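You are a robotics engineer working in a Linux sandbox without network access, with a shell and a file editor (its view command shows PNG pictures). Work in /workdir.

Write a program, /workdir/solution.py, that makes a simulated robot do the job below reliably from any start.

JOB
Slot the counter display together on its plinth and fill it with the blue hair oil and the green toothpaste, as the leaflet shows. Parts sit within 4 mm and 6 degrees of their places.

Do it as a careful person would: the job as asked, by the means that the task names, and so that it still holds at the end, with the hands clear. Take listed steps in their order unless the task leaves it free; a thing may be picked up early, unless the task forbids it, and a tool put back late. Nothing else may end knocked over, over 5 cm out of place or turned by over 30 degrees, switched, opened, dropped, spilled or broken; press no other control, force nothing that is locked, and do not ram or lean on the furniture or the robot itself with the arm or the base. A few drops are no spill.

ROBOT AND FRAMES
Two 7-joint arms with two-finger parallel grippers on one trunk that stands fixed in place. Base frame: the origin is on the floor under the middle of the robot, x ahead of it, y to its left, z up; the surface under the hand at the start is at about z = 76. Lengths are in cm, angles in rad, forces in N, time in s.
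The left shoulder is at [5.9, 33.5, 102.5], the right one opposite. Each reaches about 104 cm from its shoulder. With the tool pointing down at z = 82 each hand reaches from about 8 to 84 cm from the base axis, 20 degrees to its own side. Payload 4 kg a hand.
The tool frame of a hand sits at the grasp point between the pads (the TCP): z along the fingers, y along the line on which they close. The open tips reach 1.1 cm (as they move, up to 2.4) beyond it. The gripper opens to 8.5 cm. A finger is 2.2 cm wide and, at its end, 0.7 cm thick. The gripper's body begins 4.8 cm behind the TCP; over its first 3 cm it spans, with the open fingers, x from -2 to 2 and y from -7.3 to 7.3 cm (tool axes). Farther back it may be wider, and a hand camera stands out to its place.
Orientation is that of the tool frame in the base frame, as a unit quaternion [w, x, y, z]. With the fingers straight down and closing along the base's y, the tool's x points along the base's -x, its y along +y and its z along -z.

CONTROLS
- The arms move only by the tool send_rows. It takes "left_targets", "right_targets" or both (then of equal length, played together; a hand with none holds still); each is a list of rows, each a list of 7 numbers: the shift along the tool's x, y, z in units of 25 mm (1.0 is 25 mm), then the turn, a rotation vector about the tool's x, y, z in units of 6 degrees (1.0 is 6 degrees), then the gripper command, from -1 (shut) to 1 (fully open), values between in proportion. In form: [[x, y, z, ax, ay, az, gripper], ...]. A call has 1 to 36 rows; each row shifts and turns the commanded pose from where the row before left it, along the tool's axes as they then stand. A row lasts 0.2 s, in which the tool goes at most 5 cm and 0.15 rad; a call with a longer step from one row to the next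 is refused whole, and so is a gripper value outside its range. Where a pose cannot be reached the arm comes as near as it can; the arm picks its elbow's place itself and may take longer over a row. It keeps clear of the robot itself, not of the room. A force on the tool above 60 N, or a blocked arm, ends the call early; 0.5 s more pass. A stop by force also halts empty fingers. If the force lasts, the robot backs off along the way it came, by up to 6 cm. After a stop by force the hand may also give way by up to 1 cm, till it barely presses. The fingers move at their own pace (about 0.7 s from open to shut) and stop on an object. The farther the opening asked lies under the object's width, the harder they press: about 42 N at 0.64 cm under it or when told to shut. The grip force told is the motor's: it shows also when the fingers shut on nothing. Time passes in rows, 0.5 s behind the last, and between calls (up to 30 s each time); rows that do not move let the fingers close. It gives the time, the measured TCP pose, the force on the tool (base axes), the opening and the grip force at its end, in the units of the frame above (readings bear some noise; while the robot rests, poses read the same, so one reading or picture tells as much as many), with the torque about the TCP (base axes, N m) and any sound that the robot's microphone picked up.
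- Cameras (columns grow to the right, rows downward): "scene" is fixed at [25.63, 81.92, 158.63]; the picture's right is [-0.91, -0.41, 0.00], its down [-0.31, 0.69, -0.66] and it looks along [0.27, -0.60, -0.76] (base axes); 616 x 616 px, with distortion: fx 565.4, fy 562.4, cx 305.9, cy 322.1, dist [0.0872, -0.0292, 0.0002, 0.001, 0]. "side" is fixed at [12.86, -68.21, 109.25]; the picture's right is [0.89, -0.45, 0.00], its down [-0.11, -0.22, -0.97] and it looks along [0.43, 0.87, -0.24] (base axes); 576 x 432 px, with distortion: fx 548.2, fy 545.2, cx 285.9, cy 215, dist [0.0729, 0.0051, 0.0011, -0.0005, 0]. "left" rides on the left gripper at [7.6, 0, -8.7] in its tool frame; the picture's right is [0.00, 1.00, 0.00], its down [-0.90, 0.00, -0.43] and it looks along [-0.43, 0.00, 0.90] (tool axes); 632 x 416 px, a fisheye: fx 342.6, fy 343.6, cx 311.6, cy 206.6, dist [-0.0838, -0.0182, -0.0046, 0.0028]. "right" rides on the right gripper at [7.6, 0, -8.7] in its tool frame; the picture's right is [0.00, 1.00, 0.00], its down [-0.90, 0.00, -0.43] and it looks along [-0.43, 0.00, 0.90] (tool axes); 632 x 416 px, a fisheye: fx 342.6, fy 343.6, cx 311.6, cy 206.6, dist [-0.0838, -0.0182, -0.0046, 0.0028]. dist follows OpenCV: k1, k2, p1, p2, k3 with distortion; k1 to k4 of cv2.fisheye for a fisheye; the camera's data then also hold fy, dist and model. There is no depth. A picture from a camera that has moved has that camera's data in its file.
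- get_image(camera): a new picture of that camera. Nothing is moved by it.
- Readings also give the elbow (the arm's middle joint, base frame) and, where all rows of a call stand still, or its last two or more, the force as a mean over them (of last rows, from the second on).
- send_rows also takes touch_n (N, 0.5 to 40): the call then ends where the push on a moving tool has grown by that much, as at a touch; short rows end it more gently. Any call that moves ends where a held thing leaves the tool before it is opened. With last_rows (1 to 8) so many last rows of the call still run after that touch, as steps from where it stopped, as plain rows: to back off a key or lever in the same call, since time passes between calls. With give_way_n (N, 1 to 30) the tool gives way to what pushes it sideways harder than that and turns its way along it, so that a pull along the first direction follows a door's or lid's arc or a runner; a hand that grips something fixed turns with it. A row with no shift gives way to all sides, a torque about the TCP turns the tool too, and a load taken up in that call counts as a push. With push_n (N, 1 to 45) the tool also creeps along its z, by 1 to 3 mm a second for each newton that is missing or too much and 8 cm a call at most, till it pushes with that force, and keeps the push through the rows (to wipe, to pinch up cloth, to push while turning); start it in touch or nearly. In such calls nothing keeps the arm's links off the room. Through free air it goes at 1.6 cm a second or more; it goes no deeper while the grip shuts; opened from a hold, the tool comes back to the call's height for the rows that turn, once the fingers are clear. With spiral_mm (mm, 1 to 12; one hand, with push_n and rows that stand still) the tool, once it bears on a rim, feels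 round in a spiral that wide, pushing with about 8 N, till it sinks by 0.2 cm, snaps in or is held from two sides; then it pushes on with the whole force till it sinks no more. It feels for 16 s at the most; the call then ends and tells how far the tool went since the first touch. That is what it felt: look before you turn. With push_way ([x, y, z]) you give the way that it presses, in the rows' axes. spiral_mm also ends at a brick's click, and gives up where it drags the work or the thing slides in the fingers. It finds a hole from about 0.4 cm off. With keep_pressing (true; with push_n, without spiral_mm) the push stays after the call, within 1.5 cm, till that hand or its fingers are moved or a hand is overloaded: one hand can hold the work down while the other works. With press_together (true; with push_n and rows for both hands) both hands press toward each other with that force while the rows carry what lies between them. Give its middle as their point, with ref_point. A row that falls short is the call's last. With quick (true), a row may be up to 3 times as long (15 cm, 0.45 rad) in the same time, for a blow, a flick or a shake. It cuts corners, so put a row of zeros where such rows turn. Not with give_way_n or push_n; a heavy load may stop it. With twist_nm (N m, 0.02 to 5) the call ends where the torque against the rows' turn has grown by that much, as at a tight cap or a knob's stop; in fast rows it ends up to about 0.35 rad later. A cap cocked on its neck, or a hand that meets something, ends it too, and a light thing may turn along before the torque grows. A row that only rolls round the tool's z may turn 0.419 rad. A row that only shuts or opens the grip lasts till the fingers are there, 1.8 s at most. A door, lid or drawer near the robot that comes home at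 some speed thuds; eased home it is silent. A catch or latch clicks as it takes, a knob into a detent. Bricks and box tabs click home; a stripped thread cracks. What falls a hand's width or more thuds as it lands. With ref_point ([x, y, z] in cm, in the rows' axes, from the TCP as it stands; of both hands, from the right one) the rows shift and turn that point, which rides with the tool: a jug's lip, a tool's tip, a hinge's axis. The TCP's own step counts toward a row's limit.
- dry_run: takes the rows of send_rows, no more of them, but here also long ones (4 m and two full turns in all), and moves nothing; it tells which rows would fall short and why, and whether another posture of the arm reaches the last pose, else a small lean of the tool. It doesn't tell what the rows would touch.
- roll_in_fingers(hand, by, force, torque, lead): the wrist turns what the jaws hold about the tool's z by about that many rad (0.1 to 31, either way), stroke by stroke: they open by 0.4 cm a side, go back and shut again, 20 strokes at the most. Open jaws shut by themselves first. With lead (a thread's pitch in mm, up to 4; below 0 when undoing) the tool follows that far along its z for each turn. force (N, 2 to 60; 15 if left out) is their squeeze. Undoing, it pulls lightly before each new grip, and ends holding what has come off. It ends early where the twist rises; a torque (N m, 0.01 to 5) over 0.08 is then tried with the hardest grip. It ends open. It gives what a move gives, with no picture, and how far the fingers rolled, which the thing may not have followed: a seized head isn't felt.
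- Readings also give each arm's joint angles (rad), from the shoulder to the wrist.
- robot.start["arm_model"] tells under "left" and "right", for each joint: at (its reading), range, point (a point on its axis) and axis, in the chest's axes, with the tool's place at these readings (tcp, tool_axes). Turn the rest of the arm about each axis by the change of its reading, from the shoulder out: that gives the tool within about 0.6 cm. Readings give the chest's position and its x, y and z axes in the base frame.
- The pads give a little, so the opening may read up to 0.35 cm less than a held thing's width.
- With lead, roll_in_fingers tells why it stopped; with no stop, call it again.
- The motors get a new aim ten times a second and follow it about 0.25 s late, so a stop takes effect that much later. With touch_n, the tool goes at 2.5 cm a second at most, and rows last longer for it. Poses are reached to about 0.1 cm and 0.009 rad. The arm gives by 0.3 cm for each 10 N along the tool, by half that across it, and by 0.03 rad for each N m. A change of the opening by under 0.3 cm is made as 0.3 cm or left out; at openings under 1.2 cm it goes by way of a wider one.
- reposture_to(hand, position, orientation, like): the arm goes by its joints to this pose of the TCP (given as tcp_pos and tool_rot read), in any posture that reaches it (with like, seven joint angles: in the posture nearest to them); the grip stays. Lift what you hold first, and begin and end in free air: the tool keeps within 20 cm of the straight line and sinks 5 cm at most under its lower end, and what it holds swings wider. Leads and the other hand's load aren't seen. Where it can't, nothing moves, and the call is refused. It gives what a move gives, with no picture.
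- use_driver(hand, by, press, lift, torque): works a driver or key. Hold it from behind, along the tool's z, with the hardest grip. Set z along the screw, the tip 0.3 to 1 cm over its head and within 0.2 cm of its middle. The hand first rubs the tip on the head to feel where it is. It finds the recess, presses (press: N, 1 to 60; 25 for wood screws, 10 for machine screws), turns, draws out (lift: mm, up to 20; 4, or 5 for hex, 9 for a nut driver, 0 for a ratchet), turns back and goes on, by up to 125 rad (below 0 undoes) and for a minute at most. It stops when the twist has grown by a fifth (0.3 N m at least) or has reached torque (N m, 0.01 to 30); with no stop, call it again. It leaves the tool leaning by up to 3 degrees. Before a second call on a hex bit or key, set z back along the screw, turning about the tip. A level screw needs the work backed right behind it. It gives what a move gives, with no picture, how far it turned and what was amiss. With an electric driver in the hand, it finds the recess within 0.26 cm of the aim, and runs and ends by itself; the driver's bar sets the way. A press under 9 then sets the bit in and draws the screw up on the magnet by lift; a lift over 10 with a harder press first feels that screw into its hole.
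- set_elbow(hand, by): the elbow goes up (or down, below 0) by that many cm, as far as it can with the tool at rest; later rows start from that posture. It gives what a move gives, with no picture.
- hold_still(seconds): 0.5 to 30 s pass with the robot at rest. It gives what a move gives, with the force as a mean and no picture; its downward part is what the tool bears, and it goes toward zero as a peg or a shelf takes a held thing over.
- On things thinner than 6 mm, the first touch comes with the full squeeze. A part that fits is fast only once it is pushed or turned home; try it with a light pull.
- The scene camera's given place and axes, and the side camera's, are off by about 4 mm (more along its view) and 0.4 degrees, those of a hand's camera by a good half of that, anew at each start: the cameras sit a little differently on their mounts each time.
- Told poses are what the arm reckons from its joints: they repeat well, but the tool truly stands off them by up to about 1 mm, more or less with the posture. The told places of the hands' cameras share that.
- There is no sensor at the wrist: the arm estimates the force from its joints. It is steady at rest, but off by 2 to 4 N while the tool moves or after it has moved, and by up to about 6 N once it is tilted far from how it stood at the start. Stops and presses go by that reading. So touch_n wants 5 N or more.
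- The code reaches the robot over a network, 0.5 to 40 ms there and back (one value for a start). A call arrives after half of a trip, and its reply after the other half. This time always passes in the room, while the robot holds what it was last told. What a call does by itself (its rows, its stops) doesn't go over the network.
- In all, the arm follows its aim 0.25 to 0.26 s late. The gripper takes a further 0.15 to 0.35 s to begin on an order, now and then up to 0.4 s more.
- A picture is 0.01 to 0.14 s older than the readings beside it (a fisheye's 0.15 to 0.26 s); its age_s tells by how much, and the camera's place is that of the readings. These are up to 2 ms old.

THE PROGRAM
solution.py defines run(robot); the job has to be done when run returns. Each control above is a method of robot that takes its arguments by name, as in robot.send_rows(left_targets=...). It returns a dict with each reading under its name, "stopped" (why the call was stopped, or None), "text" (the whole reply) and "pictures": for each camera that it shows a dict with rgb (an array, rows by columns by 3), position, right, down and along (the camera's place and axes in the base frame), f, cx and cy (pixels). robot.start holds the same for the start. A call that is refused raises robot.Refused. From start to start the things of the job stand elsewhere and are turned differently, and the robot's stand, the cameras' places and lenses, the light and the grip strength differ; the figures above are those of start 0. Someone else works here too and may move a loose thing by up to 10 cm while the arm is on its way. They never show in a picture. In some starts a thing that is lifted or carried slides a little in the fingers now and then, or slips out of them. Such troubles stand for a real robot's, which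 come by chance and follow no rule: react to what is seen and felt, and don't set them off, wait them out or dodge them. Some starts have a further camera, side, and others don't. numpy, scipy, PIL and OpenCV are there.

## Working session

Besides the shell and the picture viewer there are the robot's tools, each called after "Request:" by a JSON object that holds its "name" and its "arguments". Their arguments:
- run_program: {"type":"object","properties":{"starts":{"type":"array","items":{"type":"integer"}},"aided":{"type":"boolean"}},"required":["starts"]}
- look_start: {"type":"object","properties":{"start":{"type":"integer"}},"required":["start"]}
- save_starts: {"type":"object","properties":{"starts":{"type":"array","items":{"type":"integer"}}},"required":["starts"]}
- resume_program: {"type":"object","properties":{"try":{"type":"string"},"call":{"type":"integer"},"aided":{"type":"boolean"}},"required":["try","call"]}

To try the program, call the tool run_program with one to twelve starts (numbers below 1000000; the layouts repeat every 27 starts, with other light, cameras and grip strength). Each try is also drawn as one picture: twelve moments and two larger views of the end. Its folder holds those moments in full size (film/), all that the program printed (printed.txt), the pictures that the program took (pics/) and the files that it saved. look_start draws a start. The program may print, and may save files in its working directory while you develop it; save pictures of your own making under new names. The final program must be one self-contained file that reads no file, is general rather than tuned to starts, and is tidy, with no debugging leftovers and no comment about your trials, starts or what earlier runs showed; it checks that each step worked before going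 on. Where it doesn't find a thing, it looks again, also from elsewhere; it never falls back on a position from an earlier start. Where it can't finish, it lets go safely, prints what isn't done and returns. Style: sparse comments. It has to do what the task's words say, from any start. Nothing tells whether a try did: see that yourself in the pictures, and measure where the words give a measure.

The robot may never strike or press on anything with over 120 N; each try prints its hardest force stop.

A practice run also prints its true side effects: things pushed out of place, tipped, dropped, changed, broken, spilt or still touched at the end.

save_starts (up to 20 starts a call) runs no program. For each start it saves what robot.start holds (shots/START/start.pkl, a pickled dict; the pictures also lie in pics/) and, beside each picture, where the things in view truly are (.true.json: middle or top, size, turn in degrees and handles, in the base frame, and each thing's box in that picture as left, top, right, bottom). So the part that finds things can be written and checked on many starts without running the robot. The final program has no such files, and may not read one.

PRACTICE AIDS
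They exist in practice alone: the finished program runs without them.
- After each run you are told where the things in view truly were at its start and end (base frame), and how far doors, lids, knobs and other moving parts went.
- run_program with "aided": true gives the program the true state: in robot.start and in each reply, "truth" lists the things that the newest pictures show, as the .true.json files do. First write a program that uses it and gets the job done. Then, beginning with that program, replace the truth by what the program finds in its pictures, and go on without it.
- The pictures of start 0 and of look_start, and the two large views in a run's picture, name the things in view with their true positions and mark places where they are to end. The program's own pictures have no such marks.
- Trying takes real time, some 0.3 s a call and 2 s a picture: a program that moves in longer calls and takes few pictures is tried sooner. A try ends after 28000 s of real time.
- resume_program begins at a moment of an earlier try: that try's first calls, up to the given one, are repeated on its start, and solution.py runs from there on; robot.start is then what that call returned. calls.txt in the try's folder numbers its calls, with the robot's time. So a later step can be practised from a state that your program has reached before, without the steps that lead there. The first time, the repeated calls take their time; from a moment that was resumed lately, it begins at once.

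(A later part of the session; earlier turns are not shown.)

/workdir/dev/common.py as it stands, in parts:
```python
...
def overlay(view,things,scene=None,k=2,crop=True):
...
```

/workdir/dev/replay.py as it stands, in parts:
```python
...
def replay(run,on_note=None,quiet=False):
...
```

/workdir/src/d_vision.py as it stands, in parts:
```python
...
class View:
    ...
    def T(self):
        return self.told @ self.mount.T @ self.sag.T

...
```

```bash
cd /workdir && cat src/f_job.py
```

```text
# ---------------------------------------------------------------- grasps and seats

class Grasp:
    """The pads meet the part at contact, that far back from their tips; T is the tool in the part's frame."""

    def __init__(self, contact, back, axes, width, play, squeeze, cost):
        self.T = pose(contact - axes[:, 2] * (tip(width) - back), axes)
        self.contact, self.width, self.cost = np.array(contact, float), width, cost
        self.open, self.shut, self.loose = width + play, max(width - squeeze, 0), width + min(play, 0.6)


def grasps_of(shape):
    out = []
    for yaw, tilt in itertools.product((0, 90, 180, 270), range(0, 60, 8)):
        axes, sideways = aimed(yaw * DEG, tilt * DEG), yaw % 180 == 90
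        sin, cos, cost = np.sin(tilt * DEG), np.cos(tilt * DEG), (tilt / 25) ** 2
        if shape is CARTON:
            out.append(Grasp((0, 0, 9.6), 1.5, axes, 2.1 if sideways else 1.9, 1.4, 0.25, cost + 0.7 * sideways))
        elif shape is BOTTLE:
            out.append(Grasp((0, 0, 8.6 + cos + 0.9 * sin), 1.0, axes, 1.5, 1.6, 0.7, cost))
        elif shape is PANEL and yaw == 90 and 20 < tilt < 35:
            out.append(Grasp((0, 0.8, 5.3), 1.7, axes, 0.6, 2.0, 0.6, cost))
        elif shape is PANEL and yaw == 90 and tilt < 20:
            out.append(Grasp((0, 5.1, 13.5), 1.8, axes, 0.6, 2.0, 0.6, cost + 5))
        elif shape is YELLOW and not sideways and tilt < 30:
            out.append(Grasp((0, 0, 0.25), (1.0 - 1.1 * sin) / cos, axes, 4.4, 1.4, 0.7, 3 * cost))
        elif shape is RED and not sideways and tilt < 20:
            out += [Grasp((0, y, 0.25), (1.0 - 1.1 * sin) / cos, axes, 1.08, 1.2, 0.7, 3 * cost) for y in (-1.66, 1.66)]
        elif shape is HEADER and not sideways and tilt < 30:
            out.append(Grasp((0, 0, 5.8), 1.8, axes, 0.4, 2.2, 0.4, cost))
    return out


GRASPS = {shape: grasps_of(shape) for shape in (PANEL, YELLOW, RED, CARTON, BOTTLE, HEADER)}
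SUNK = PLINTH_TOP - GROOVE_FLOOR
# how far a part goes down from its first touch to its seat
DEPTH = {PANEL: SUNK, YELLOW: 1.3, RED: 1.3, HEADER: 16.5 - FORK[1] + NOTCH,
         CARTON: YELLOW_TAB[1] + 0.5 - SUNK, BOTTLE: RED_TAB[1] + 0.5 - SUNK}
HALF_TURN = pose(rotation=rot(np.pi * Z))


class Kit:
    """Things as they are laid out together at the start, with their stand."""

    def __init__(self, name, members, *stand):
        self.name, self.stand, self.members = name, Thing(name, Bulk(*stand)), members

    def put(self, T):
        self.stand.T = T
        for thing, place in self.members:
            thing.T = T @ place

    @property
    def things(self):
        return [thing for thing, _ in self.members]


class Plan:
    def __init__(self, cost, hand, thing, grasp, slot, flip, lift):
        self.cost, self.hand, self.thing, self.grasp = cost, hand, thing, grasp
        self.slot, self.flip, self.lift = slot, flip, lift


# ---------------------------------------------------------------- the job

class Job:
    def __init__(self, robot):
        self.robot, self.arms, self.rng = robot, Arms(robot), np.random.default_rng(0)
        self.fixed = [name for name in robot.start["pictures"] if name not in HANDS]
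        self.mounts = {name: Unknown(np.eye(4), np.repeat([0.25, 0.005], 3)) for name in HANDS}
        self.mounts.update({name: Unknown(np.eye(4), [0.5, 0.5, 1, 0.009, 0.009, 0.009]) for name in self.fixed})
        self.plinth, self.header = Thing("plinth", PLINTH), Thing("header card", HEADER)
        self.yellow, self.red = Thing("yellow shelf", YELLOW), Thing("red shelf", RED)
        self.panels = [Thing("side panel", PANEL) for _ in range(2)]
        self.cartons = [Thing("toothpaste carton", CARTON) for _ in range(5)]
        self.bottles = [Thing("hair oil bottle", BOTTLE) for _ in range(5)]
        self.steps = [self.panels, [self.yellow], [self.red], self.cartons, self.bottles, [self.header]]
        self.kits = [
            Kit("plinth", [(self.plinth, pose())]),
            Kit("shelves", [(self.red, pose((0, -3.8, 1.6))), (self.yellow, pose((0, 3.8, 1.6)))],
                box(-9.6, -8.6, -6.3, 6.3, 0, 1.5), box(8.6, 9.6, -6.3, 6.3, 0, 1.5), box(-9, 9, -0.8, 0.8, 0, 0.5)),
            Kit("side panels", [(panel, pose((x, 0, 0.6))) for panel, x in zip(self.panels, (-4, 4))],
                box(-7.5, 7.5, -7.2, 7.2, 0, 2.2)),
            Kit("goods", [(thing, pose((4.8 * (i - 2), y, 0.6))) for row, y in ((self.bottles, -3), (self.cartons, 3))
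                          for i, thing in enumerate(row)], box(-12.2, 12.2, -5.4, 5.4, 0, 3.4)),
            Kit("header card", [(self.header, pose((0, 0, 0.5)))], box(-6, 6, -2.5, 2.5, 0, 2))]
        self.clutter = []
        self.placed = {}          # thing: its slot in the display
        self.held = {}            # hand: (thing, its pose in the tool frame)

    # ------------------------------------------------------------ what is where

    @property
    def parts(self):
        return [self.plinth] + [thing for step in self.steps for thing in step]

    @property
    def scene(self):
        return self.parts + [kit.stand for kit in self.kits]

    def obstacles(self, *without):
        things = [thing for thing in self.scene + self.clutter if thing not in without]
        return Boxes([b for thing in things for b in thing.boxes()] + [box(10, 120, -90, 110, TABLE - 20, TABLE)])

    def view(self, camera):
        self.arms.rest()
        picture = self.robot.get_image(camera=camera)["pictures"][camera]
        return View(camera, picture, self.mounts[camera], self.arms.now)

    def view_pose(self, target, yaw, tilt, distance):
        R = aimed(yaw, tilt)
        return pose(target - R @ (LENS + distance * np.array([-0.28, 0, 0.96])), R)

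    def view_from(self, hand, T):
        return [self.view(hand)] if self.travel(hand, T, required=False) else []

    def find_kit(self, kit, views):
        best = None
        for score, T in Scan(views, self.parts).search([(thing.shape, place) for thing, place in kit.members], 4):
            if best and score < 0.8 * best[2]:
                break
            supports = []
            for view in views:
                kit.put(T)
                body = Body([kit.stand, *kit.things], [0.6, 0.6, 0.2, 0.005, 0.005, 0.05])
                body.grope([view], self.scene, self.rng)
                settle([body], [view], self.scene, widths=(1.5,))
                if body.shown > 30:
                    supports.append((body.support, body.T))
            supports.sort(key=lambda s: -s[0])
            if len(supports) > 1 and (not best or supports[1][0] + score > best[0] + best[2]):
                mean = np.mean([offset(T, found) for _, found in supports[:2]], 0)
                best = supports[1][0], T @ nudge(mean * [1, 1, 0, 0, 0, 1]), score
            if best and best[0] > 0.7:
                break
        self.note("kit", kit.name, best and (best[0], best[2]))
        if best and best[0] > 0.55:
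            kit.put(best[1])
            return True
        for thing in (kit.stand, *kit.things):
            thing.T = None
        return False

    def find_clutter(self, views):
        """The spray bottle, the tape dispenser, and the leaflet that leans back behind the work."""
        self.clutter, scan = [], Scan(views, self.parts)
        for colour, levels, height, margin in (("teal", (3, 6, 8, 21, 23), 28, 2.5), ("red", (2, 4, 6), 11.5, 1.5)):
            points = scan.blob(colour, levels)
            if points is not None:
                centre, size, angle = cv2.minAreaRect(points.astype(np.float32))
                a, b = np.clip(np.array(size) / 2, 2.5, 8) + margin
                self.clutter.append(Thing(colour, Bulk(box(-a, a, -b, b, 0, height)), pose((*centre, TABLE), rot(angle * DEG * Z))))
                self.note("clutter", colour, centre, size, angle)
        back = max(apply(thing.T, thing.shape.hull)[:, 0].max() for thing in [self.plinth, *self.panels])
        self.clutter.append(Thing("leaflet", Bulk(box(0, 20, -8, 60, -10, 32)),
                                  pose((back + 3, self.plinth.T[1, 3], TABLE), rot(22 * DEG * Y))))

    def survey(self):
        start, missing = self.robot.start, self.kits
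        views = [View(name, picture, self.mounts[name], start) for name, picture in start["pictures"].items()]
        for x, y, yaw, tilt in ((33, 0, 0, 0.2), (50, 8, 0.5, 0), (42, -8, 1.2, 0)):
            views += self.view_from("right", pose((x + 8, -16 - y, 110), aimed(-yaw, tilt)))
            views += self.view_from("left", pose((x, 38 + y, 110), aimed(yaw + 0.1, tilt)))
            missing = [kit for kit in missing if not self.find_kit(kit, views)]
            if not missing:
                break
        else:
            raise Trouble("could not find the " + " or the ".join(kit.name for kit in missing))
        self.find_clutter(views)
        if self.plinth.T[:3, 1] @ [1, 0.5, 0] < 0:
            self.kits[0].put(self.plinth.T @ HALF_TURN)
        for hand, kit, side in (("right", self.kits[1], -1), ("left", self.kits[0], 1)):
            for yaw, tilt, distance in ((0, 15, 27), (90, -5, 33), (180, -20, 25), (270, 0, 30)):
                views += self.view_from(hand, self.view_pose(kit.stand.T[:3, 3] + 2 * Z, side * yaw * DEG, tilt * DEG, distance))
            self.park(hand)
        self.calibrate(views)
        self.find_clutter(views)

    def calibrate(self, views):
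        """Finds how the cameras sit on their mounts, from the same things seen from many sides."""
        bodies = [Body([kit.stand, *kit.things], [1, 1, 0.08, 0.001, 0.001, 0.1]) for kit in self.kits]
        matches = []
        for kit, body in zip(self.kits[:2], bodies):
            for view in views:
                alone = Body([kit.stand, *kit.things], [0.6, 0.6, 0.3, 0.005, 0.005, 0.02])
                alone.grope([view], self.scene, self.rng)
                settle([alone], [view], self.scene)
                if alone.shown > 60 and alone.support > 0.6:
                    for thing, line in alone.outlines([view], self.scene, 4):
                        line.match(1.0)
                        matches.append((body, thing, line))
                alone.put(alone.expected)
        cameras = [*self.mounts.values(), *(view.sag for view in views if view.name in HANDS)]
        for scale in (10, 4, 2):
            adjust(matches, bodies + cameras, scale)
        for kit, body in zip(self.kits[2:], bodies[2:]):
            alone = Body([kit.stand, *kit.things], [0.5, 0.5, 0.05, 0.001, 0.001, 0.03])
            alone.grope(views, self.scene, self.rng)
            body.put(alone.T)
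        settle(bodies, views, self.scene, cameras)
        self.note("calibrated", len(matches), [round(b.support, 2) for b in bodies])

    def refit(self, things, views, spread, frame=None):
        body = Body(things, spread, frame)
        body.grope(views, self.scene, self.rng)
        settle([body], views, self.scene)
        self.note("refit", things[0].name, len(things), offset(body.expected, body.T), body.support, body.shown)
        if body.support < 0.5:
            body.put(body.expected)
        return body.support >= 0.5

    # ------------------------------------------------------------ getting about

    def carry(self, hand):
        if hand in self.held:
            thing, in_hand = self.held[hand]
            thing.T = self.arms.tool(hand) @ in_hand

    def route(self, hand, goal):
        """A way to the goal that keeps the hand and its load clear of everything, and that the arm can follow."""
        start, points, without = self.arms.aim[hand], hand_points(self.arms.width(hand)), []
        if hand in self.held:
            thing, in_hand = self.held[hand]
            points, without = np.vstack([points, apply(in_hand, thing.shape.hull)]), [thing]
        obstacles = self.obstacles(*without)
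        ends = [(T[:3, 3], obstacles.gap(apply(T, points))) for T in (start, goal)]
        if ends[1][1] < 0 or stretch(hand, goal) > 73:
            return None

        def clear(T):
            wanted = min(2.5, *(gap - 0.3 + 0.15 * max(np.linalg.norm(T[:2, 3] - p[:2]) - 0.5, 0) for p, gap in ends))
            return stretch(hand, T) < 73.2 and obstacles.gap(apply(T, points), 3) >= wanted

        def raised(T, z):
            T = shifted(T, max(z - T[2, 3], 0) * Z)
            inward = unit((shoulder(hand) - apply(T, -WRIST * Z)) * [1, 1, 0])
            return shifted(T, 1.2 * max(stretch(hand, T) - 72.3, 0) * inward)

        turn = turn_between(hand, start, self.arms.wound(hand), goal)
        top = max(start[2, 3], goal[2, 3])
        for turn in (turn, turn - np.copysign(2 * np.pi, turn)):
            refused = 0
            for z in (0, *(top + np.array([0, 3, 6, 9, 13, 17, 22, 28]))):
                a, b = (raised(start, z), raised(goal, z)) if z else (start, goal)
                poses = glide(start, a, step=2) + glide(a, b, turn) + glide(b, goal, step=2)
                if refused < 2 and all(map(clear, poses)):
                    if self.arms.reaches(hand, poses):
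                        return poses
                    refused += 1
        return None

    def travel(self, hand, goal, required=True):
        poses = self.route(hand, goal)
        stopped = self.arms.follow(hand, poses) if poses else "no clear way"
        self.carry(hand)
        if stopped:
            self.note("travel", hand, goal[:3, 3], stopped)
        if stopped and required:
            raise Trouble(f"the {hand} hand did not get there: {stopped}")
        return not stopped

    def park(self, hand):
        side = 1 if hand == "left" else -1
        T = pose((36, 48 if side > 0 else -36, 110), aimed(0.8 if side > 0 else -0.5))
        if apart(self.arms.tool(hand), T)[0] > 2:
            self.travel(hand, T, required=False)

    def watch(self, worker):
        """A view of what the worker holds, from its side, by the other hand's camera."""
        hand, thing = HANDS[worker == "left"], self.held[worker][0]
        arm = Boxes(arm_boxes(self.arms.now, worker))
        obstacles, points, marks = self.obstacles(), hand_points(8.5), apply(thing.T, thing.shape.paint)
        others, options = self.obstacles(thing), []
        for yaw, tilt, distance in itertools.product(np.arange(-120, 130, 15), (20, 35), (28, 36, 46)):
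            T = self.view_pose(thing.middle - 2 * Z, yaw * DEG, tilt * DEG, distance)
            if not 36 < stretch(hand, T) < 71 or T[0, 3] < 24:
                continue
            eye = apply(T, LENS)
            shown = 1 - (arm.hide(eye, marks) | others.hide(eye, marks)).mean()
            across = abs(unit(thing.middle - eye) @ self.arms.tool(worker)[:3, 1])
            options.append((-shown * min(across, 0.65) / (distance + 20), len(options), T))
        tried = 0
        for _, _, T in sorted(options):
            if tried < 8 and obstacles.gap(apply(T, points)) > 3 and arm.gap(apply(T, points), 8) > 7:
                tried += 1
                if self.travel(hand, T, required=False):
                    return [hand]
        return self.fixed

    # ------------------------------------------------------------ planning

    def seat(self, shape, slot):
        """Where a part belongs, going by the parts that carry it as they were last seen."""
        if shape is PANEL:
            return self.plinth.T @ pose((slot * SPAN, 0, GROOVE_FLOOR))
        if shape in (CARTON, BOTTLE):
            shelf = self.yellow if shape is CARTON else self.red
            along = shelf.T[:3, 0] * np.sign(shelf.T[:3, 0] @ self.plinth.T[:3, 0])
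            x, y, _ = shelf.middle + slot * PITCH * along
            return pose((x, y, self.plinth.T[2, 3] + PLINTH_TOP), rot(heading(along) * Z))
        y, z = {YELLOW: YELLOW_TAB, RED: RED_TAB, HEADER: (FORK[0], FORK[1] - NOTCH)}[shape]
        a, b = (apply(panel.T, (0, y, z + DEPTH[shape])) for panel in sorted(self.panels, key=self.placed.get))
        return pose((*(a + b)[:2] / 2, self.plinth.T[2, 3] + GROOVE_FLOOR + z), rot(heading(b - a) * Z))

    def free_slots(self, shape):
        slots = {PANEL: (-1, 1), CARTON: range(-2, 3), BOTTLE: range(-2, 3)}.get(shape, (0,))
        taken = [slot for thing, slot in self.placed.items() if thing.shape is shape]
        return [slot for slot in slots if slot not in taken]

    def plans(self, thing, slot):
        shape, obstacles, out = thing.shape, self.obstacles(thing), []
        lift = 4.0
        for grasp in GRASPS[shape]:
            pick = thing.T @ grasp.T
            pick_gap = obstacles.gap(apply(pick, hand_points(grasp.open)), 2)
            if pick_gap < 0.15 or pick[2, 2] > -0.5:
                continue
            for flip in [np.eye(4)] + [HALF_TURN] * (shape is not PANEL):
                put = self.seat(shape, slot) @ flip @ grasp.T
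                put_gap = obstacles.gap(apply(put, hand_points(grasp.loose)), 2)
                body_gap = min(obstacles.gap(apply(T, BODY_POINTS), 3) for T in (pick, put))
                if put_gap < 0.02 or body_gap < 0.7:
                    continue
                for hand in HANDS:
                    far = [stretch(hand, shifted(T, up * Z)) for T, up in ((pick, 0), (pick, 11), (put, 0), (put, DEPTH[shape] + 5))]
                    if max(far) > 72.5 or min(far) < 30:
                        continue
                    cost = grasp.cost + ramp(max(far), 67, 72.5) ** 2 * 2 + ramp(body_gap, 2.5, 0.7)
                    cost += 1.5 * ramp(put_gap, 0.8, 0) + 0.5 * ramp(pick_gap, 0.8, 0)
                    winds = [wind(hand, T) for T in (pick, put)]
                    cost += 0.15 * abs(winds[0] - winds[1]) + sum(ramp(abs(w - 165 * DEG), 150 * DEG, 180 * DEG) for w in winds)
                    out.append(Plan(cost, hand, thing, grasp, slot, flip, lift))
        return sorted(out, key=lambda plan: plan.cost)

    def choose(self, things):
        """Pairs parts and free places in their order from the left, and takes the easiest way that the arm can follow."""
        shape = things[0].shape
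        slots = sorted(self.free_slots(shape), key=lambda slot: -np.linalg.norm(self.seat(shape, slot)[:3, 3] - shoulder("right")))
        things = sorted(things, key=lambda thing: thing.T[1, 3] * (1 if shape is PANEL else -1))
        for thing, slot in itertools.product(things, slots[::-1] if shape is PANEL else slots):
            for plan in self.plans(thing, slot)[:10]:
                hand, pick = plan.hand, thing.T @ plan.grasp.T
                self.park(HANDS[hand == "left"])
                above = shifted(pick, 5.5 * Z)
                put = self.seat(shape, slot) @ plan.flip @ plan.grasp.T
                over = shifted(put, (DEPTH[shape] + 3) * Z)
                there = self.route(hand, above)
                onward = [pick, above] + glide(above, over, turn_between(hand, above, wind(hand, above), over), 8, 0.4) + [put]
                if there and self.arms.reaches(hand, there[::-6][::-1] + onward):
                    self.note("plan", thing.name, hand, slot, round(plan.cost, 2), lean_and_yaw(plan.grasp.T), wind(hand, pick) / DEG, wind(hand, put) / DEG)
                    return plan
                self.note("plan refused", hand, bool(there), wind(hand, pick) / DEG, wind(hand, put) / DEG)
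        raise Trouble(f"no arm can bring the {things[0].name} to its place")

    # ------------------------------------------------------------ handling

    def pick(self, plan):
        hand, thing, grasp, arms = plan.hand, plan.thing, plan.grasp, self.arms
        arms.jaw[hand] = 8.5
        self.travel(hand, shifted(thing.T @ grasp.T, 5.5 * Z))
        views = [self.view(hand)]
        kit = next(kit for kit in self.kits if thing in kit.things)
        if not (self.refit([kit.stand, *kit.things], views, [0.3, 0.3, 0.05, 0.002, 0.002, 0.015])
                and self.refit([thing], views, [0.1, 0.1, 0.03, 0.01, 0.01, 0.015])):
            raise Trouble(f"the {thing.name} is not where it was")
        arms.grip(hand, grasp.open)
        T = thing.T @ grasp.T
        stopped = arms.line(hand, shifted(T, 4 * Z)) or arms.line(hand, T, 0.5, touch_n=10) or arms.exactly(hand, T, np.zeros((1, 3)), 0.08)
        if stopped:
            raise Trouble(f"the fingers met something at the {thing.name}: {stopped}")
        self.note("before grip", thing=thing)
        arms.grip(hand, grasp.shut)
        arms.rest()
        self.note("gripped", arms.width(hand), arms.now[hand + "_grasp_force"], thing=thing)
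        if not -0.37 < arms.width(hand) - grasp.width < 0.3 or arms.now[hand + "_grasp_force"] < 3:
            raise Trouble(f"the {thing.name} is not in the fingers")
        self.held[hand] = thing, inv(arms.tool(hand)) @ thing.T
        kit.members = [member for member in kit.members if member[0] is not thing]
        stopped = arms.line(hand, shifted(arms.aim[hand], plan.lift * Z), 0.7)
        self.carry(hand)
        if stopped:
            raise Trouble(f"could not lift the {thing.name}: {stopped}")

    def inspect(self, plan, cameras):
        """Measures the display and the held part, as the working hand sees them."""
        hand, thing, arms = plan.hand, plan.thing, self.arms
        views = [self.view(camera) for camera in (hand, *cameras)]
        self.carry(hand)
        tool, display = arms.tool(hand), [self.plinth, *self.placed]
        whole = Body(display, [0.25, 0.25, 0.06, 0.002, 0.002, 0.012])
        whole.grope(views, self.scene, self.rng)
        sags = [view.sag for view in views[1:]]
        for sag in sags:
            sag.spread = sag.spread * 2
        settle([whole], views, self.scene, sags)
        pads = tool @ pose((0, 0, tip(plan.grasp.width) - 1.5))
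        load = Body([thing], [0.3, 0.04, 0.3, 0.008, 0.06, 0.01], pads)
        load.grope(views, self.scene, self.rng)
        bearers = {PANEL: [], CARTON: [self.yellow], BOTTLE: [self.red]}.get(thing.shape, self.panels)
        bearers = [Body([b], [0.06, 0.06, 0.02, 0.002, 0.01 if b.shape is PANEL else 0.002, 0.006]) for b in bearers]
        settle([load, *bearers], views, self.scene)
        self.note("inspect", offset(whole.expected, whole.T), whole.support, whole.shown, "load", offset(load.expected, load.T), load.support, load.shown,
                  [(offset(b.expected, b.T), round(b.support, 2)) for b in bearers], thing=thing, views=views)
        if whole.support < 0.45:
            raise Trouble("the display is not where it was")
        if load.support < 0.4:
            raise Trouble(f"the {thing.name} is not in the hand as it was")
        self.held[hand] = thing, inv(tool) @ thing.T

    def insert(self, plan):
        hand, thing, arms, shape = plan.hand, plan.thing, self.arms, plan.thing.shape

        def tool_at(height):
            return shifted(self.seat(shape, plan.slot), height * Z) @ plan.flip @ inv(self.held[hand][1])

        depth = DEPTH[shape]
        aside = -self.plinth.T[:3, 1] * {YELLOW: 1.8, RED: 1.0}.get(shape, 0)
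        self.travel(hand, shifted(tool_at(depth + 2.5), aside))
        cameras = self.watch(hand) if shape in (PANEL, HEADER) else []
        self.inspect(plan, cameras)
        for attempt in range(6):
            arms.line(hand, tool_at(depth + 0.7), 1.0)
            self.inspect(plan, cameras)
            foot = apply(self.held[hand][1], [shape.lo, shape.hi * [1, 1, 0]])
            arms.exactly(hand, tool_at(depth + 0.3), foot)
            self.carry(hand)
            self.note("entry", offset(self.seat(shape, plan.slot) @ plan.flip, thing.T), arms.force(hand), thing=thing)
            top = arms.aim[hand]
            way = [shifted(top, -d * Z) for d in np.r_[np.arange(0.12, 0.9, 0.12), np.arange(1, depth, 0.3), depth + np.arange(0.1, 0.45, 0.1)]]
            stopped = arms.follow(hand, way, touch_n=7)
            self.carry(hand)
            short = arms.tool(hand)[2, 3] - tool_at(0)[2, 3]
            self.note("down", stopped, short, arms.force(hand), thing=thing)
            if short < 0.5:
                self.inspect(plan, cameras)
                distance, angle = apart(self.seat(shape, plan.slot) @ plan.flip, thing.T)
                self.note("seated?", distance, angle / DEG)
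                if distance < 0.35 and angle < 2.5 * DEG:
                    break
            arms.line(hand, shifted(top, 0.4 * Z), 0.5)
        else:
            raise Trouble(f"the {thing.name} does not go in")
        arms.grip(hand, plan.grasp.loose)
        del self.held[hand]
        self.placed[thing] = plan.slot
        arms.line(hand, shifted(arms.aim[hand], 5.5 * Z), 0.8)
        self.note("released", thing=thing)

    def note(self, *words, **more):
        pass

    def work(self):
        self.survey()
        for step in self.steps:
            while any(thing not in self.placed for thing in step):
                plan = self.choose([thing for thing in step if thing not in self.placed])
                self.pick(plan)
                self.insert(plan)
        for hand in HANDS:
            self.park(hand)


def run(robot):
    job = Job(robot)
    try:
        job.work()
    except Trouble as trouble:
        print("Not done:", trouble)
```

```bash
cd /workdir && cat dev/hook.py dev/ed.py dev/common.py dev/replay.py; ls runs; ls runs/007_start0; tail -n 12 runs/007_start0/log.txt | cut -c1-400
```

```text
# ======== development logging
import pickle as _pk, time as _tm, traceback as _tb
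np.set_printoptions(precision=3, suppress=True, linewidth=250)
_TN={'display plinth':PLINTH,'blue side panel':PANEL,'red shelf':RED,'yellow shelf':YELLOW,'header card':HEADER,'blue hair oil bottle':BOTTLE,'green toothpaste carton':CARTON}
class _Spy:
    def __init__(s,r):
        s.r=r; s.start=r.start; s.Refused=r.Refused; s.calls=[('start',{},s.strip(r.start))]; s.truth=r.start.get('truth') or []; s.n=0; s.clock=0
        s.f=open('log.txt','w'); s.t0=_tm.time(); s.pics=0; s.first=list(s.truth); s.last=s.truth
    def strip(s,d):
        d=dict(d); d['pictures']={k:{a:b for a,b in v.items() if a!='rgb'} for k,v in d.get('pictures',{}).items()}; return d
    def log(s,*a):
        print(f'[{s.n} t{s.clock:.0f} p{s.pics}]',*[round(float(x),3) if isinstance(x,(float,np.floating)) else x for x in a],file=s.f,flush=True)
    def __getattr__(s,name):
        def call(**k):
            try: d=getattr(s.r,name)(**k)
            except s.r.Refused as e:
                s.log('REFUSED',name,str(e)[:200]); s.calls.append((name,k,None)); raise
            s.n+=1; s.pics+=name=='get_image'; s.clock=d.get('clock',s.clock); s.calls.append((name,k,s.strip(d)))
            if d.get('truth'): s.truth=d['truth']
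            if d.get('stopped'): s.log('STOPPED',name,d['stopped'])
            if name=='dry_run' and 'short' in d['text']: s.log('dry',d['text'][:170])
            for key in d:
                if 'sound' in key or 'heard' in key: s.log('SOUND',d[key])
            return d
        return call
def _vs(job,thing):
    tr=job.robot.truth
    if isinstance(tr,dict): tr=tr['things']
    c=[t for t in tr if _TN.get(t['name']) is thing.shape]
    if not c or thing.T is None: return ''
    t=min(c,key=lambda t:np.linalg.norm(t['centre']-thing.middle))
    return f"| true {t['centre']} yaw {t['yaw']} tilt {t['tilt']} est-true {np.round(thing.middle-t['centre'],2)} {(heading(thing.T[:3,0])/DEG-t['yaw']+90)%180-90:.1f}"
def _note(job,*a,thing=None,views=None):
    job.robot.log(*a,_vs(job,thing) if thing else '')
    if a[0]=='calibrated':
        for n,m in job.mounts.items(): job.robot.log('  mount',n,offset(np.eye(4),m.T)*[1,1,1,57,57,57])
        for t in (job.plinth,job.panels[0],job.red,job.header,job.cartons[0],job.bottles[4]): job.robot.log('  ',t.name,_vs(job,t))
    if hasattr(job.robot.r,'on_note') and 'Replay' in type(job.robot.r).__name__: job.robot.r.on_note(job,a,thing,views)
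Job.note=_note
_run=run
def run(robot):
    spy=_Spy(robot)
    try:
        _run(spy)
    except Exception:
        spy.log(_tb.format_exc()); raise
    finally:
        spy.log('END real',_tm.time()-spy.t0,'cpu',_tm.process_time())
        if 'Replay' not in type(robot).__name__: _pk.dump(spy.calls,open('calls.pkl','wb'))
def rep(f,a,b,n=1):
    p='/workdir/src/'+[x for x in __import__('os').listdir('/workdir/src') if x.startswith(f)][0]
    s=open(p).read(); assert s.count(a)==n,(s.count(a),a[:80]); open(p,'w').write(s.replace(a,b))
def between(f,a,b,new):
    p='/workdir/src/'+[x for x in __import__('os').listdir('/workdir/src') if x.startswith(f)][0]
    s=open(p).read(); assert s.count(a)==1,(s.count(a),a); i=s.index(a); j=s.index(b,i+1) if b else len(s); open(p,'w').write(s[:i]+new+s[j:])
import sys,glob,json,pickle
sys.path.insert(0,'/workdir/dev')
import camlib
from camlib import load,montage,truth
from PIL import Image
for _f in sorted(glob.glob('/workdir/src/*.py')): exec(compile(open(_f).read(),_f,'exec'))
NAMES={'display plinth':PLINTH,'blue side panel':PANEL,'red shelf':RED,'yellow shelf':YELLOW,'header card':HEADER,'blue hair oil bottle':BOTTLE,'green toothpaste carton':CARTON}
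SN={PLINTH:'plinth',PANEL:'panel',RED:'red',YELLOW:'yellow',HEADER:'header',BOTTLE:'bottle',CARTON:'carton'}
def tpose(t): return pose([*t['centre'][:2],t['foot_top_z'][0]],rot(Z*t['yaw']*DEG))
np.set_printoptions(precision=3,suppress=True,linewidth=170)
def overlay(view,things,scene=None,k=2,crop=True):
    im=cv2.resize(np.asarray(view.data['rgb']),None,fx=k,fy=k,interpolation=cv2.INTER_CUBIC); allp=[]
    for t in things:
        if t.T is None or t.shape.colour is None: continue
        l=Outline(view,t.shape,t.T,Boxes(b for o in (scene or things) if o is not t for b in o.boxes()),4)
        if l.count<8: continue
        l.match(1.0); allp.append(l.uv)
        for p,m,tr in zip(l.uv,l.miss,l.trust):
            cv2.circle(im,tuple(np.round(((p+.5)*k-.5)*16).astype(int)),12,(0,255,0) if abs(m)<1 and tr>.3 else (255,0,255),-1,cv2.LINE_AA,4)
    if crop and allp:
        p=np.vstack(allp)*k; a=np.maximum(p.min(0)-30,0).astype(int); b=(p.max(0)+30).astype(int); im=im[a[1]:b[1],a[0]:b[0]]
    return im[::-1,::-1] if view.name in HANDS else im
exec(open('/workdir/dev/common.py').read())
import os
class Done(Exception): pass
def loadcalls(run):
    run=glob.glob(f'/workdir/runs/{int(run):03d}_*')[0]
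    calls=pickle.load(open(run+'/calls.pkl','rb'))
    fs=sorted(glob.glob(run+'/pics/*.png'),key=lambda f:int(os.path.basename(f).split('_')[0]))
    by={}
    for f in fs: by.setdefault(os.path.basename(f)[:-4].split('_')[1],[]).append(f)
    for name,k,d in calls:
        for cam,p in (d or {}).get('pictures',{}).items():
            p['file']=by[cam].pop(0); p['rgb']=np.array(Image.open(p['file']).convert('RGB'))
    return calls
class Replay:
    class Refused(Exception): pass
    def __init__(s,run,on_note=None):
        s.calls=loadcalls(run); s.start=s.calls[0][2]; s.i=1; s.on_note=on_note or (lambda *a:None)
    def __getattr__(s,name):
        def call(**k):
            while s.i<len(s.calls) and s.calls[s.i][0]=='dry_run' and name!='dry_run': s.i+=1
            if s.i>=len(s.calls): raise Done('end')
            n,kk,d=s.calls[s.i]
            if n!=name:
                if name=='dry_run': return {'text':'ok'}
                raise Done(f'diverged at {s.i}: {name} vs {n}')
            s.i+=1
            if d is None: raise s.Refused()
            return d
        return call
def replay(run,on_note=None,quiet=False):
    r=Replay(run); job=Job(r)
    def note(*a,thing=None,views=None):
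        if not quiet: print(r.i-1,*a)
        if on_note: on_note(job,r.i-1,a,thing,views)
    job.note=note
    try: job.work()
    except (Done,Trouble) as e: print('->',repr(e))
    return job
def allviews(run,job,lo=0,hi=1e9):
    out={}
    for i,(n,k,d) in enumerate(loadcalls(run)):
        if d and 'left_tcp_pos' in d: now=d
        if lo<=i<=hi:
            for cam,p in (d or {}).get('pictures',{}).items(): out[i if i else cam]=View(cam,p,job.mounts[cam],now)
    return out
002_start1
004_start0
005_start0
006_start0
007_start0
calls.pkl
calls.txt
film
film.png
log.txt
pics
printed.txt
solution.py
[297 t429 p53] plan toothpaste carton right -2 1.58 (array([ 0., -0.,  0.]), np.float64(0.0)) 111.993 76.325 
[301 t435 p54] refit goods 7 [-0.016  0.01  -0.01   0.     0.    -0.001] 0.806 205.763 
[301 t435 p54] refit toothpaste carton 1 [ 0.036  0.018 -0.01   0.002 -0.004 -0.001] 0.944 64.388 
[305 t441 p54] before grip | true [64.4, -22.2, 82.1] yaw -101.0 tilt 0 est-true [ 0.   -0.03  0.08] -0.2
[307 t443 p54] gripped 1.86 7.7 | true [64.4, -22.2, 82.1] yaw -101.0 tilt 0 est-true [ 0.   -0.03  0.08] -0.2
[312 t452 p55] inspect [-0.022  0.04  -0.043  0.001  0.003  0.007] 0.808 509.445 load [ 0.009  0.002 -0.045 -0.003 -0.074 -0.001] 0.715 50.614 [(array([-0.017, -0.046,  0.   ,  0.   , -0.   ,  0.006]), np.float64(0.15))] | true [41.6, 22.2, 91.6] yaw -19.0 tilt 0 est-true [ 0.33 -0.05  0.16] -0.1
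[315 t454 p56] inspect [ 0.01   0.033 -0.137  0.003  0.003  0.002] 0.583 436.816 load [ 0.267 -0.006 -0.254 -0.009 -0.036 -0.002] 0.868 72.638 [(array([-0.   , -0.013,  0.001, -0.   , -0.   ,  0.001]), np.float64(0.12))] | true [41.8, 22.5, 89.8] yaw -22.0 tilt 4 est-true [ 0.23 -0.1   0.42] 0.5
[316 t456 p56] entry [0.004 0.029 6.214 0.002 0.002 0.002] [-3.1 -0.9  6.1] | true [43.4, 23.3, 89.3] yaw -35.0 tilt 7 est-true [ 0.24 -0.11  0.4 ] 0.5
[317 t458 p56] STOPPED send_rows stopped in row 7 (right hand): the force on the tool changed by as much as was asked; the commanded pose now lies on the row's line, as far along as the tool got
[317 t458 p56] down stopped in row 7 (right hand): the force on the tool changed by as much as was asked; the commanded pose now lies on the row's line, as far along as the tool got 6.183 [-1.9  0.2  2.5] | true [43.5, 23.3, 89.3] yaw -35.0 tilt 7 est-true [ 0.19 -0.04  0.37] 0.2
[321 t460 p57] inspect [-0.104  0.009 -0.06   0.001  0.     0.008] 0.372 377.386 load [-0.505  0.013  0.552  0.012  0.11   0.002] 0.805 57.314 [(array([ 0.014, -0.02 ,  0.002,  0.   , -0.   ,  0.   ]), np.float64(0.04))] | true [43.4, 23.2, 89.4] yaw -35.0 tilt 7 est-true [ 0.2  -0.13 -0.19] 0.4
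[321 t460 p57] END real 584.48 cpu 43.193
```

```bash
cd /workdir && sed -n 60,135p runs/007_start0/log.txt | sed 's/np.float64//g; s/array//g; s/the commanded pose now.*got//; s/stopped in row \([0-9]*\) (\(.*\) hand): the force on the tool changed by as much as was asked;/touch\1/' | grep -v STOPPED | grep -v refit | cut -c1-290 | tail -n 32; cat runs/007_start0/printed.txt
```

```text
[233 t347 p44] released | true [52.3, 18.4, 83.7] yaw 161.0 tilt 0 est-true [ 0.07  0.11 -0.01] 0.3
[235 t347 p44] plan toothpaste carton right 0 2.08 (([ 0.  , -0.14,  0.  ]), (0.0)) 123.279 73.366 
[243 t358 p45] before grip | true [66.3, -12.8, 82.1] yaw -101.0 tilt 0 est-true [-0.   -0.03  0.09] -0.3
[245 t360 p45] gripped 1.86 7.4 | true [66.2, -12.8, 82.1] yaw -101.0 tilt 0 est-true [ 0.1  -0.03  0.09] -0.3
[250 t368 p46] inspect [ 0.133  0.011 -0.029  0.001 -0.    -0.002] 0.899 602.112 load [-0.176 -0.047  0.16  -0.004  0.02  -0.002] 0.879 72.298 [(([ 0.008,  0.001,  0.005,  0.   , -0.   ,  0.002]), (0.92))] | true [48.7, 19.7, 91.6] yaw -19.0 tilt 0 est-true [ 0.12 -0.04 -0.03] 0.2
[253 t371 p47] inspect [-0.042  0.009  0.013  0.     0.     0.   ] 0.882 575.983 load [-0.497  0.03   0.462 -0.005  0.044  0.002] 0.946 73.918 [(([-0.   , -0.002,  0.003,  0.   ,  0.   ,  0.   ]), (0.9))] | true [48.7, 19.8, 89.9] yaw -19.0 tilt 1 est-true [ 0.49 -0.15 -0.47] 0.4
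[257 t375 p47] entry [-0.031 -0.038  5.884  0.002  0.002  0.   ] [-1.1  0.3  0.3] | true [48.2, 19.8, 89.9] yaw -18.0 tilt 3 est-true [ 0.52 -0.13 -0.41] -0.5
[258 t377 p47] down touch10  5.226 [-1.2  0.1  1.8] | true [48.2, 19.8, 89.3] yaw -18.0 tilt 3 est-true [ 0.56 -0.11 -0.47] -0.5
[262 t380 p48] inspect [ 0.037  0.009 -0.017 -0.     0.    -0.   ] 0.89 587.591 load [-0.099  0.019  0.084  0.004  0.009 -0.001] 0.924 74.517 [(([ 0.003, -0.   ,  0.002,  0.   , -0.   ,  0.   ]), (0.92))] | true [48.2, 19.8, 90.3] yaw -18.0 tilt 3 est-true [ 0.6  -0.17 -0.47] -0.5
[263 t381 p48] entry [ 0.019  0.018  5.974 -0.002 -0.     0.001] [-1.2  0.1  0. ] | true [48.2, 19.9, 90.0] yaw -18.0 tilt 4 est-true [ 0.62 -0.17 -0.44] -0.5
[264 t387 p48] down None -0.066 [-0.4  0.3  0.9] | true [48.2, 19.8, 84.0] yaw -18.0 tilt 4 est-true [ 0.68 -0.12 -0.48] -0.5
[266 t388 p49] inspect [-0.29  -0.023  0.1    0.002 -0.001 -0.001] 0.778 475.926 load [ 0.388  0.003 -0.21   0.004 -0.035 -0.001] 0.655 40.066 [(([ 0.015,  0.004, -0.011,  0.   , -0.001,  0.002]), (0.71))] | true [48.2, 19.8, 84.0] yaw -18.0 tilt 4 est-true [ 0.43 -0.06 -0.3 ] -0.4
[266 t388 p49] seated? 0.307 2.044 
[268 t392 p49] released | true [48.6, 19.6, 83.7] yaw -19.0 tilt 0 est-true [0.03 0.14 0.  ] 0.6
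[270 t392 p49] plan toothpaste carton right -1 1.46 (([ 0.  , -0.14,  0.  ]), (0.0)) 119.77 76.569 
[278 t403 p50] before grip | true [65.3, -17.5, 82.1] yaw -101.0 tilt 0 est-true [ 0.02 -0.02  0.09] -0.2
[280 t406 p50] gripped 1.86 9.4 | true [65.3, -17.5, 82.1] yaw -101.0 tilt 0 est-true [ 0.02 -0.02  0.09] -0.2
[285 t414 p51] inspect [ 0.26   0.018 -0.089  0.003  0.007 -0.   ] 0.842 687.199 load [-0.2    0.     0.213 -0.003  0.019  0.001] 0.918 72.698 [(([-0.069,  0.005,  0.001,  0.   , -0.   ,  0.002]), (0.92))] | true [45.0, 21.0, 91.7] yaw -19.0 tilt 0 est-true [ 0.14 -0.07 -0.04] 0.3
[288 t416 p52] inspect [-0.012 -0.005 -0.028  0.     0.004 -0.   ] 0.864 694.851 load [ 0.034  0.009 -0.029 -0.001  0.    -0.   ] 0.905 73.862 [(([-0.073, -0.001, -0.013,  0.   , -0.001,  0.005]), (0.89))] | true [45.0, 21.0, 90.0] yaw -19.0 tilt 1 est-true [ 0.16 -0.09 -0.  ] 0.3
[290 t418 p52] entry [ 0.047 -0.029  5.934 -0.001 -0.001 -0.   ] [-0.4  0.5  0.1] | true [45.0, 20.9, 89.6] yaw -18.0 tilt 1 est-true [ 0.15 -0.05 -0.09] -0.5
[291 t424 p52] down None 0.094 [ 0.4 -0.6  4.6] | true [45.0, 20.9, 83.7] yaw -18.0 tilt 1 est-true [ 0.14 -0.03 -0.03] -0.4
[293 t425 p53] inspect [ 0.006 -0.011  0.091  0.001 -0.002 -0.005] 0.771 514.041 load [-0.07   0.035  0.004 -0.001 -0.016  0.001] 0.791 35.823 [(([-0.15 ,  0.071, -0.004, -0.   , -0.   ,  0.012]), (0.41))] | true [45.0, 20.9, 83.7] yaw -18.0 tilt 1 est-true [ 0.28 -0.03 -0.02] -0.5
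[293 t425 p53] seated? 0.337 1.072 
[295 t429 p53] released | true [45.1, 20.8, 83.7] yaw -18.0 tilt 0 est-true [ 0.18  0.07 -0.02] -0.5
[297 t429 p53] plan toothpaste carton right -2 1.58 (([ 0., -0.,  0.]), (0.0)) 111.993 76.325 
[305 t441 p54] before grip | true [64.4, -22.2, 82.1] yaw -101.0 tilt 0 est-true [ 0.   -0.03  0.08] -0.2
[307 t443 p54] gripped 1.86 7.7 | true [64.4, -22.2, 82.1] yaw -101.0 tilt 0 est-true [ 0.   -0.03  0.08] -0.2
[312 t452 p55] inspect [-0.022  0.04  -0.043  0.001  0.003  0.007] 0.808 509.445 load [ 0.009  0.002 -0.045 -0.003 -0.074 -0.001] 0.715 50.614 [(([-0.017, -0.046,  0.   ,  0.   , -0.   ,  0.006]), (0.15))] | true [41.6, 22.2, 91.6] yaw -19.0 tilt 0 est-true [ 0.33 -0.05  0.16] -0.1
[315 t454 p56] inspect [ 0.01   0.033 -0.137  0.003  0.003  0.002] 0.583 436.816 load [ 0.267 -0.006 -0.254 -0.009 -0.036 -0.002] 0.868 72.638 [(([-0.   , -0.013,  0.001, -0.   , -0.   ,  0.001]), (0.12))] | true [41.8, 22.5, 89.8] yaw -22.0 tilt 4 est-true [ 0.23 -0.1   0.42] 0.5
[316 t456 p56] entry [0.004 0.029 6.214 0.002 0.002 0.002] [-3.1 -0.9  6.1] | true [43.4, 23.3, 89.3] yaw -35.0 tilt 7 est-true [ 0.24 -0.11  0.4 ] 0.5
[317 t458 p56] down touch7  6.183 [-1.9  0.2  2.5] | true [43.5, 23.3, 89.3] yaw -35.0 tilt 7 est-true [ 0.19 -0.04  0.37] 0.2
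[321 t460 p57] inspect [-0.104  0.009 -0.06   0.001  0.     0.008] 0.372 377.386 load [-0.505  0.013  0.552  0.012  0.11   0.002] 0.805 57.314 [(([ 0.014, -0.02 ,  0.002,  0.   , -0.   ,  0.   ]), (0.04))] | true [43.4, 23.2, 89.4] yaw -35.0 tilt 7 est-true [ 0.2  -0.13 -0.19] 0.4
Not done: the display is not where it was
```

View /workdir/runs/007_start0/film.png

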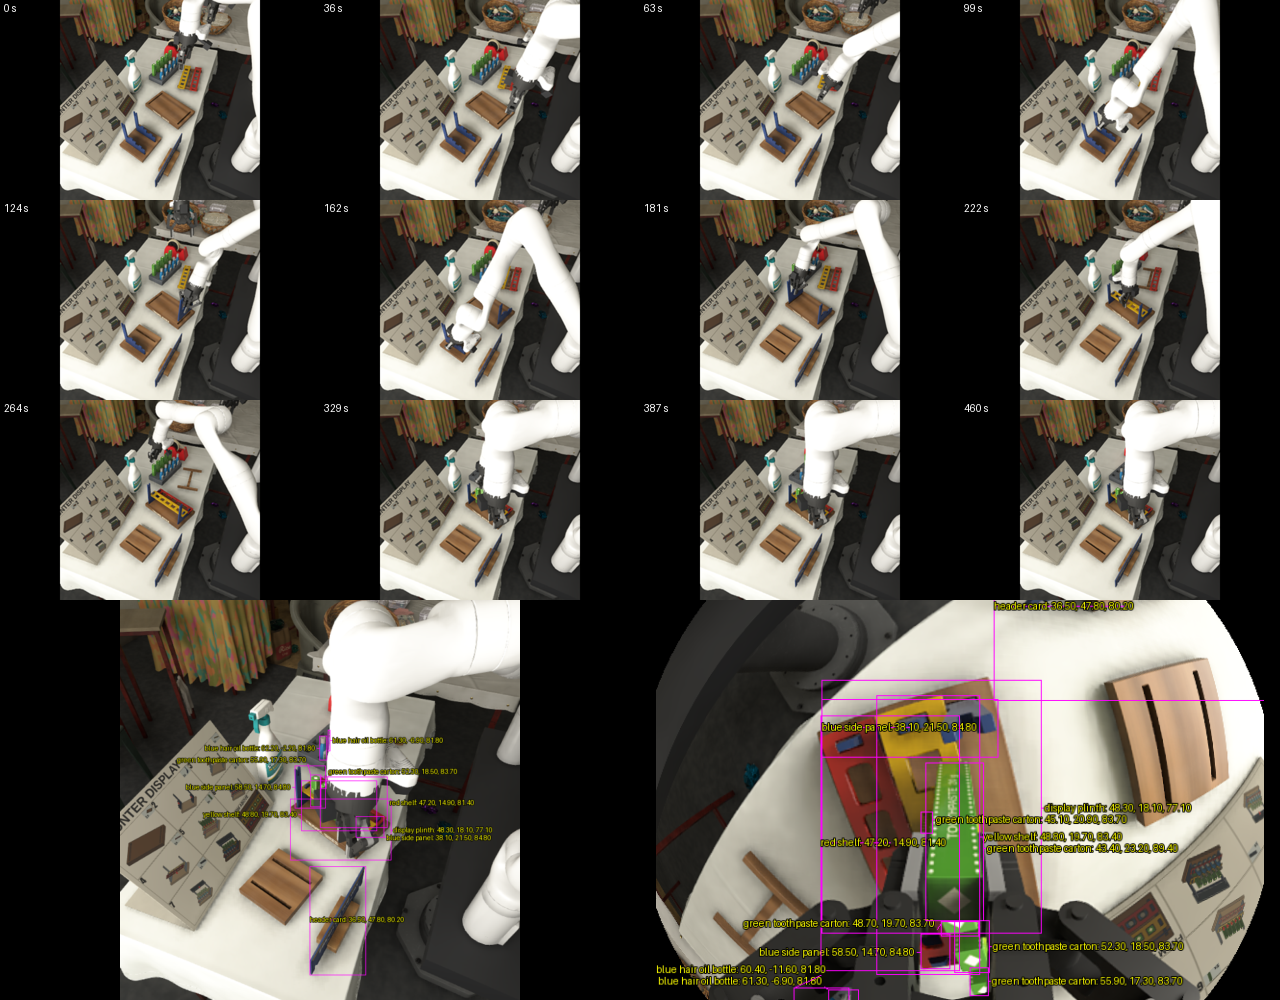

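```bash
cd /workdir && cat > /tmp/r1.py <<'E'
exec(open('/workdir/dev/replay.py').read())
ims=[]
def on(job,i,a,thing,views):
    if a[0]=='inspect' and i>200:
        R=job.yellow.T[:3,:3]; print(i,np.abs(R@R.T-np.eye(3)).max(), a[5])
        if i in (250,253,262,288): ims.append(overlay(views[0],[thing],job.scene,3))
job=replay(7,on,True)
h=max(i.shape[0] for i in ims)
Image.fromarray(np.hstack([np.pad(i,((0,h-i.shape[0]),(0,4),(0,0))) for i in ims])).save('/tmp/o.png')
E
python3 /tmp/r1.py
```

```text
218 4.903291179747526e-07 [-0.026  0.023  0.228 -0.003 -0.108  0.002]
221 1.7995522341163195e-06 [-0.259 -0.005  0.232 -0.003  0.078  0.   ]
227 6.383596772963074e-06 [-0.09   0.008  0.005 -0.     0.021 -0.001]
231 2.2119264444508957e-05 [ 0.19   0.005 -0.093  0.005 -0.028 -0.002]
250 7.523040353762944e-05 [-0.176 -0.047  0.16  -0.004  0.02  -0.002]
253 0.0002523332227211128 [-0.497  0.03   0.462 -0.005  0.044  0.002]
262 0.0008370911845569928 [-0.099  0.019  0.084  0.004  0.009 -0.001]
266 0.002753823984031456 [ 0.388  0.003 -0.21   0.004 -0.035 -0.001]
285 0.009011394633910763 [-0.2    0.     0.213 -0.003  0.019  0.001]
288 0.02950911581194493 [ 0.034  0.009 -0.029 -0.001  0.    -0.   ]
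293 0.09829711735955682 [-0.07   0.035  0.004 -0.001 -0.016  0.001]
312 0.35125513427167143 [ 0.009  0.002 -0.045 -0.003 -0.074 -0.001]
315 1.6165478589880435 [ 0.267 -0.006 -0.254 -0.009 -0.036 -0.002]
321 20.363999610184166 [-0.505  0.013  0.552  0.012  0.11   0.002]
-> Trouble('the display is not where it was')
```

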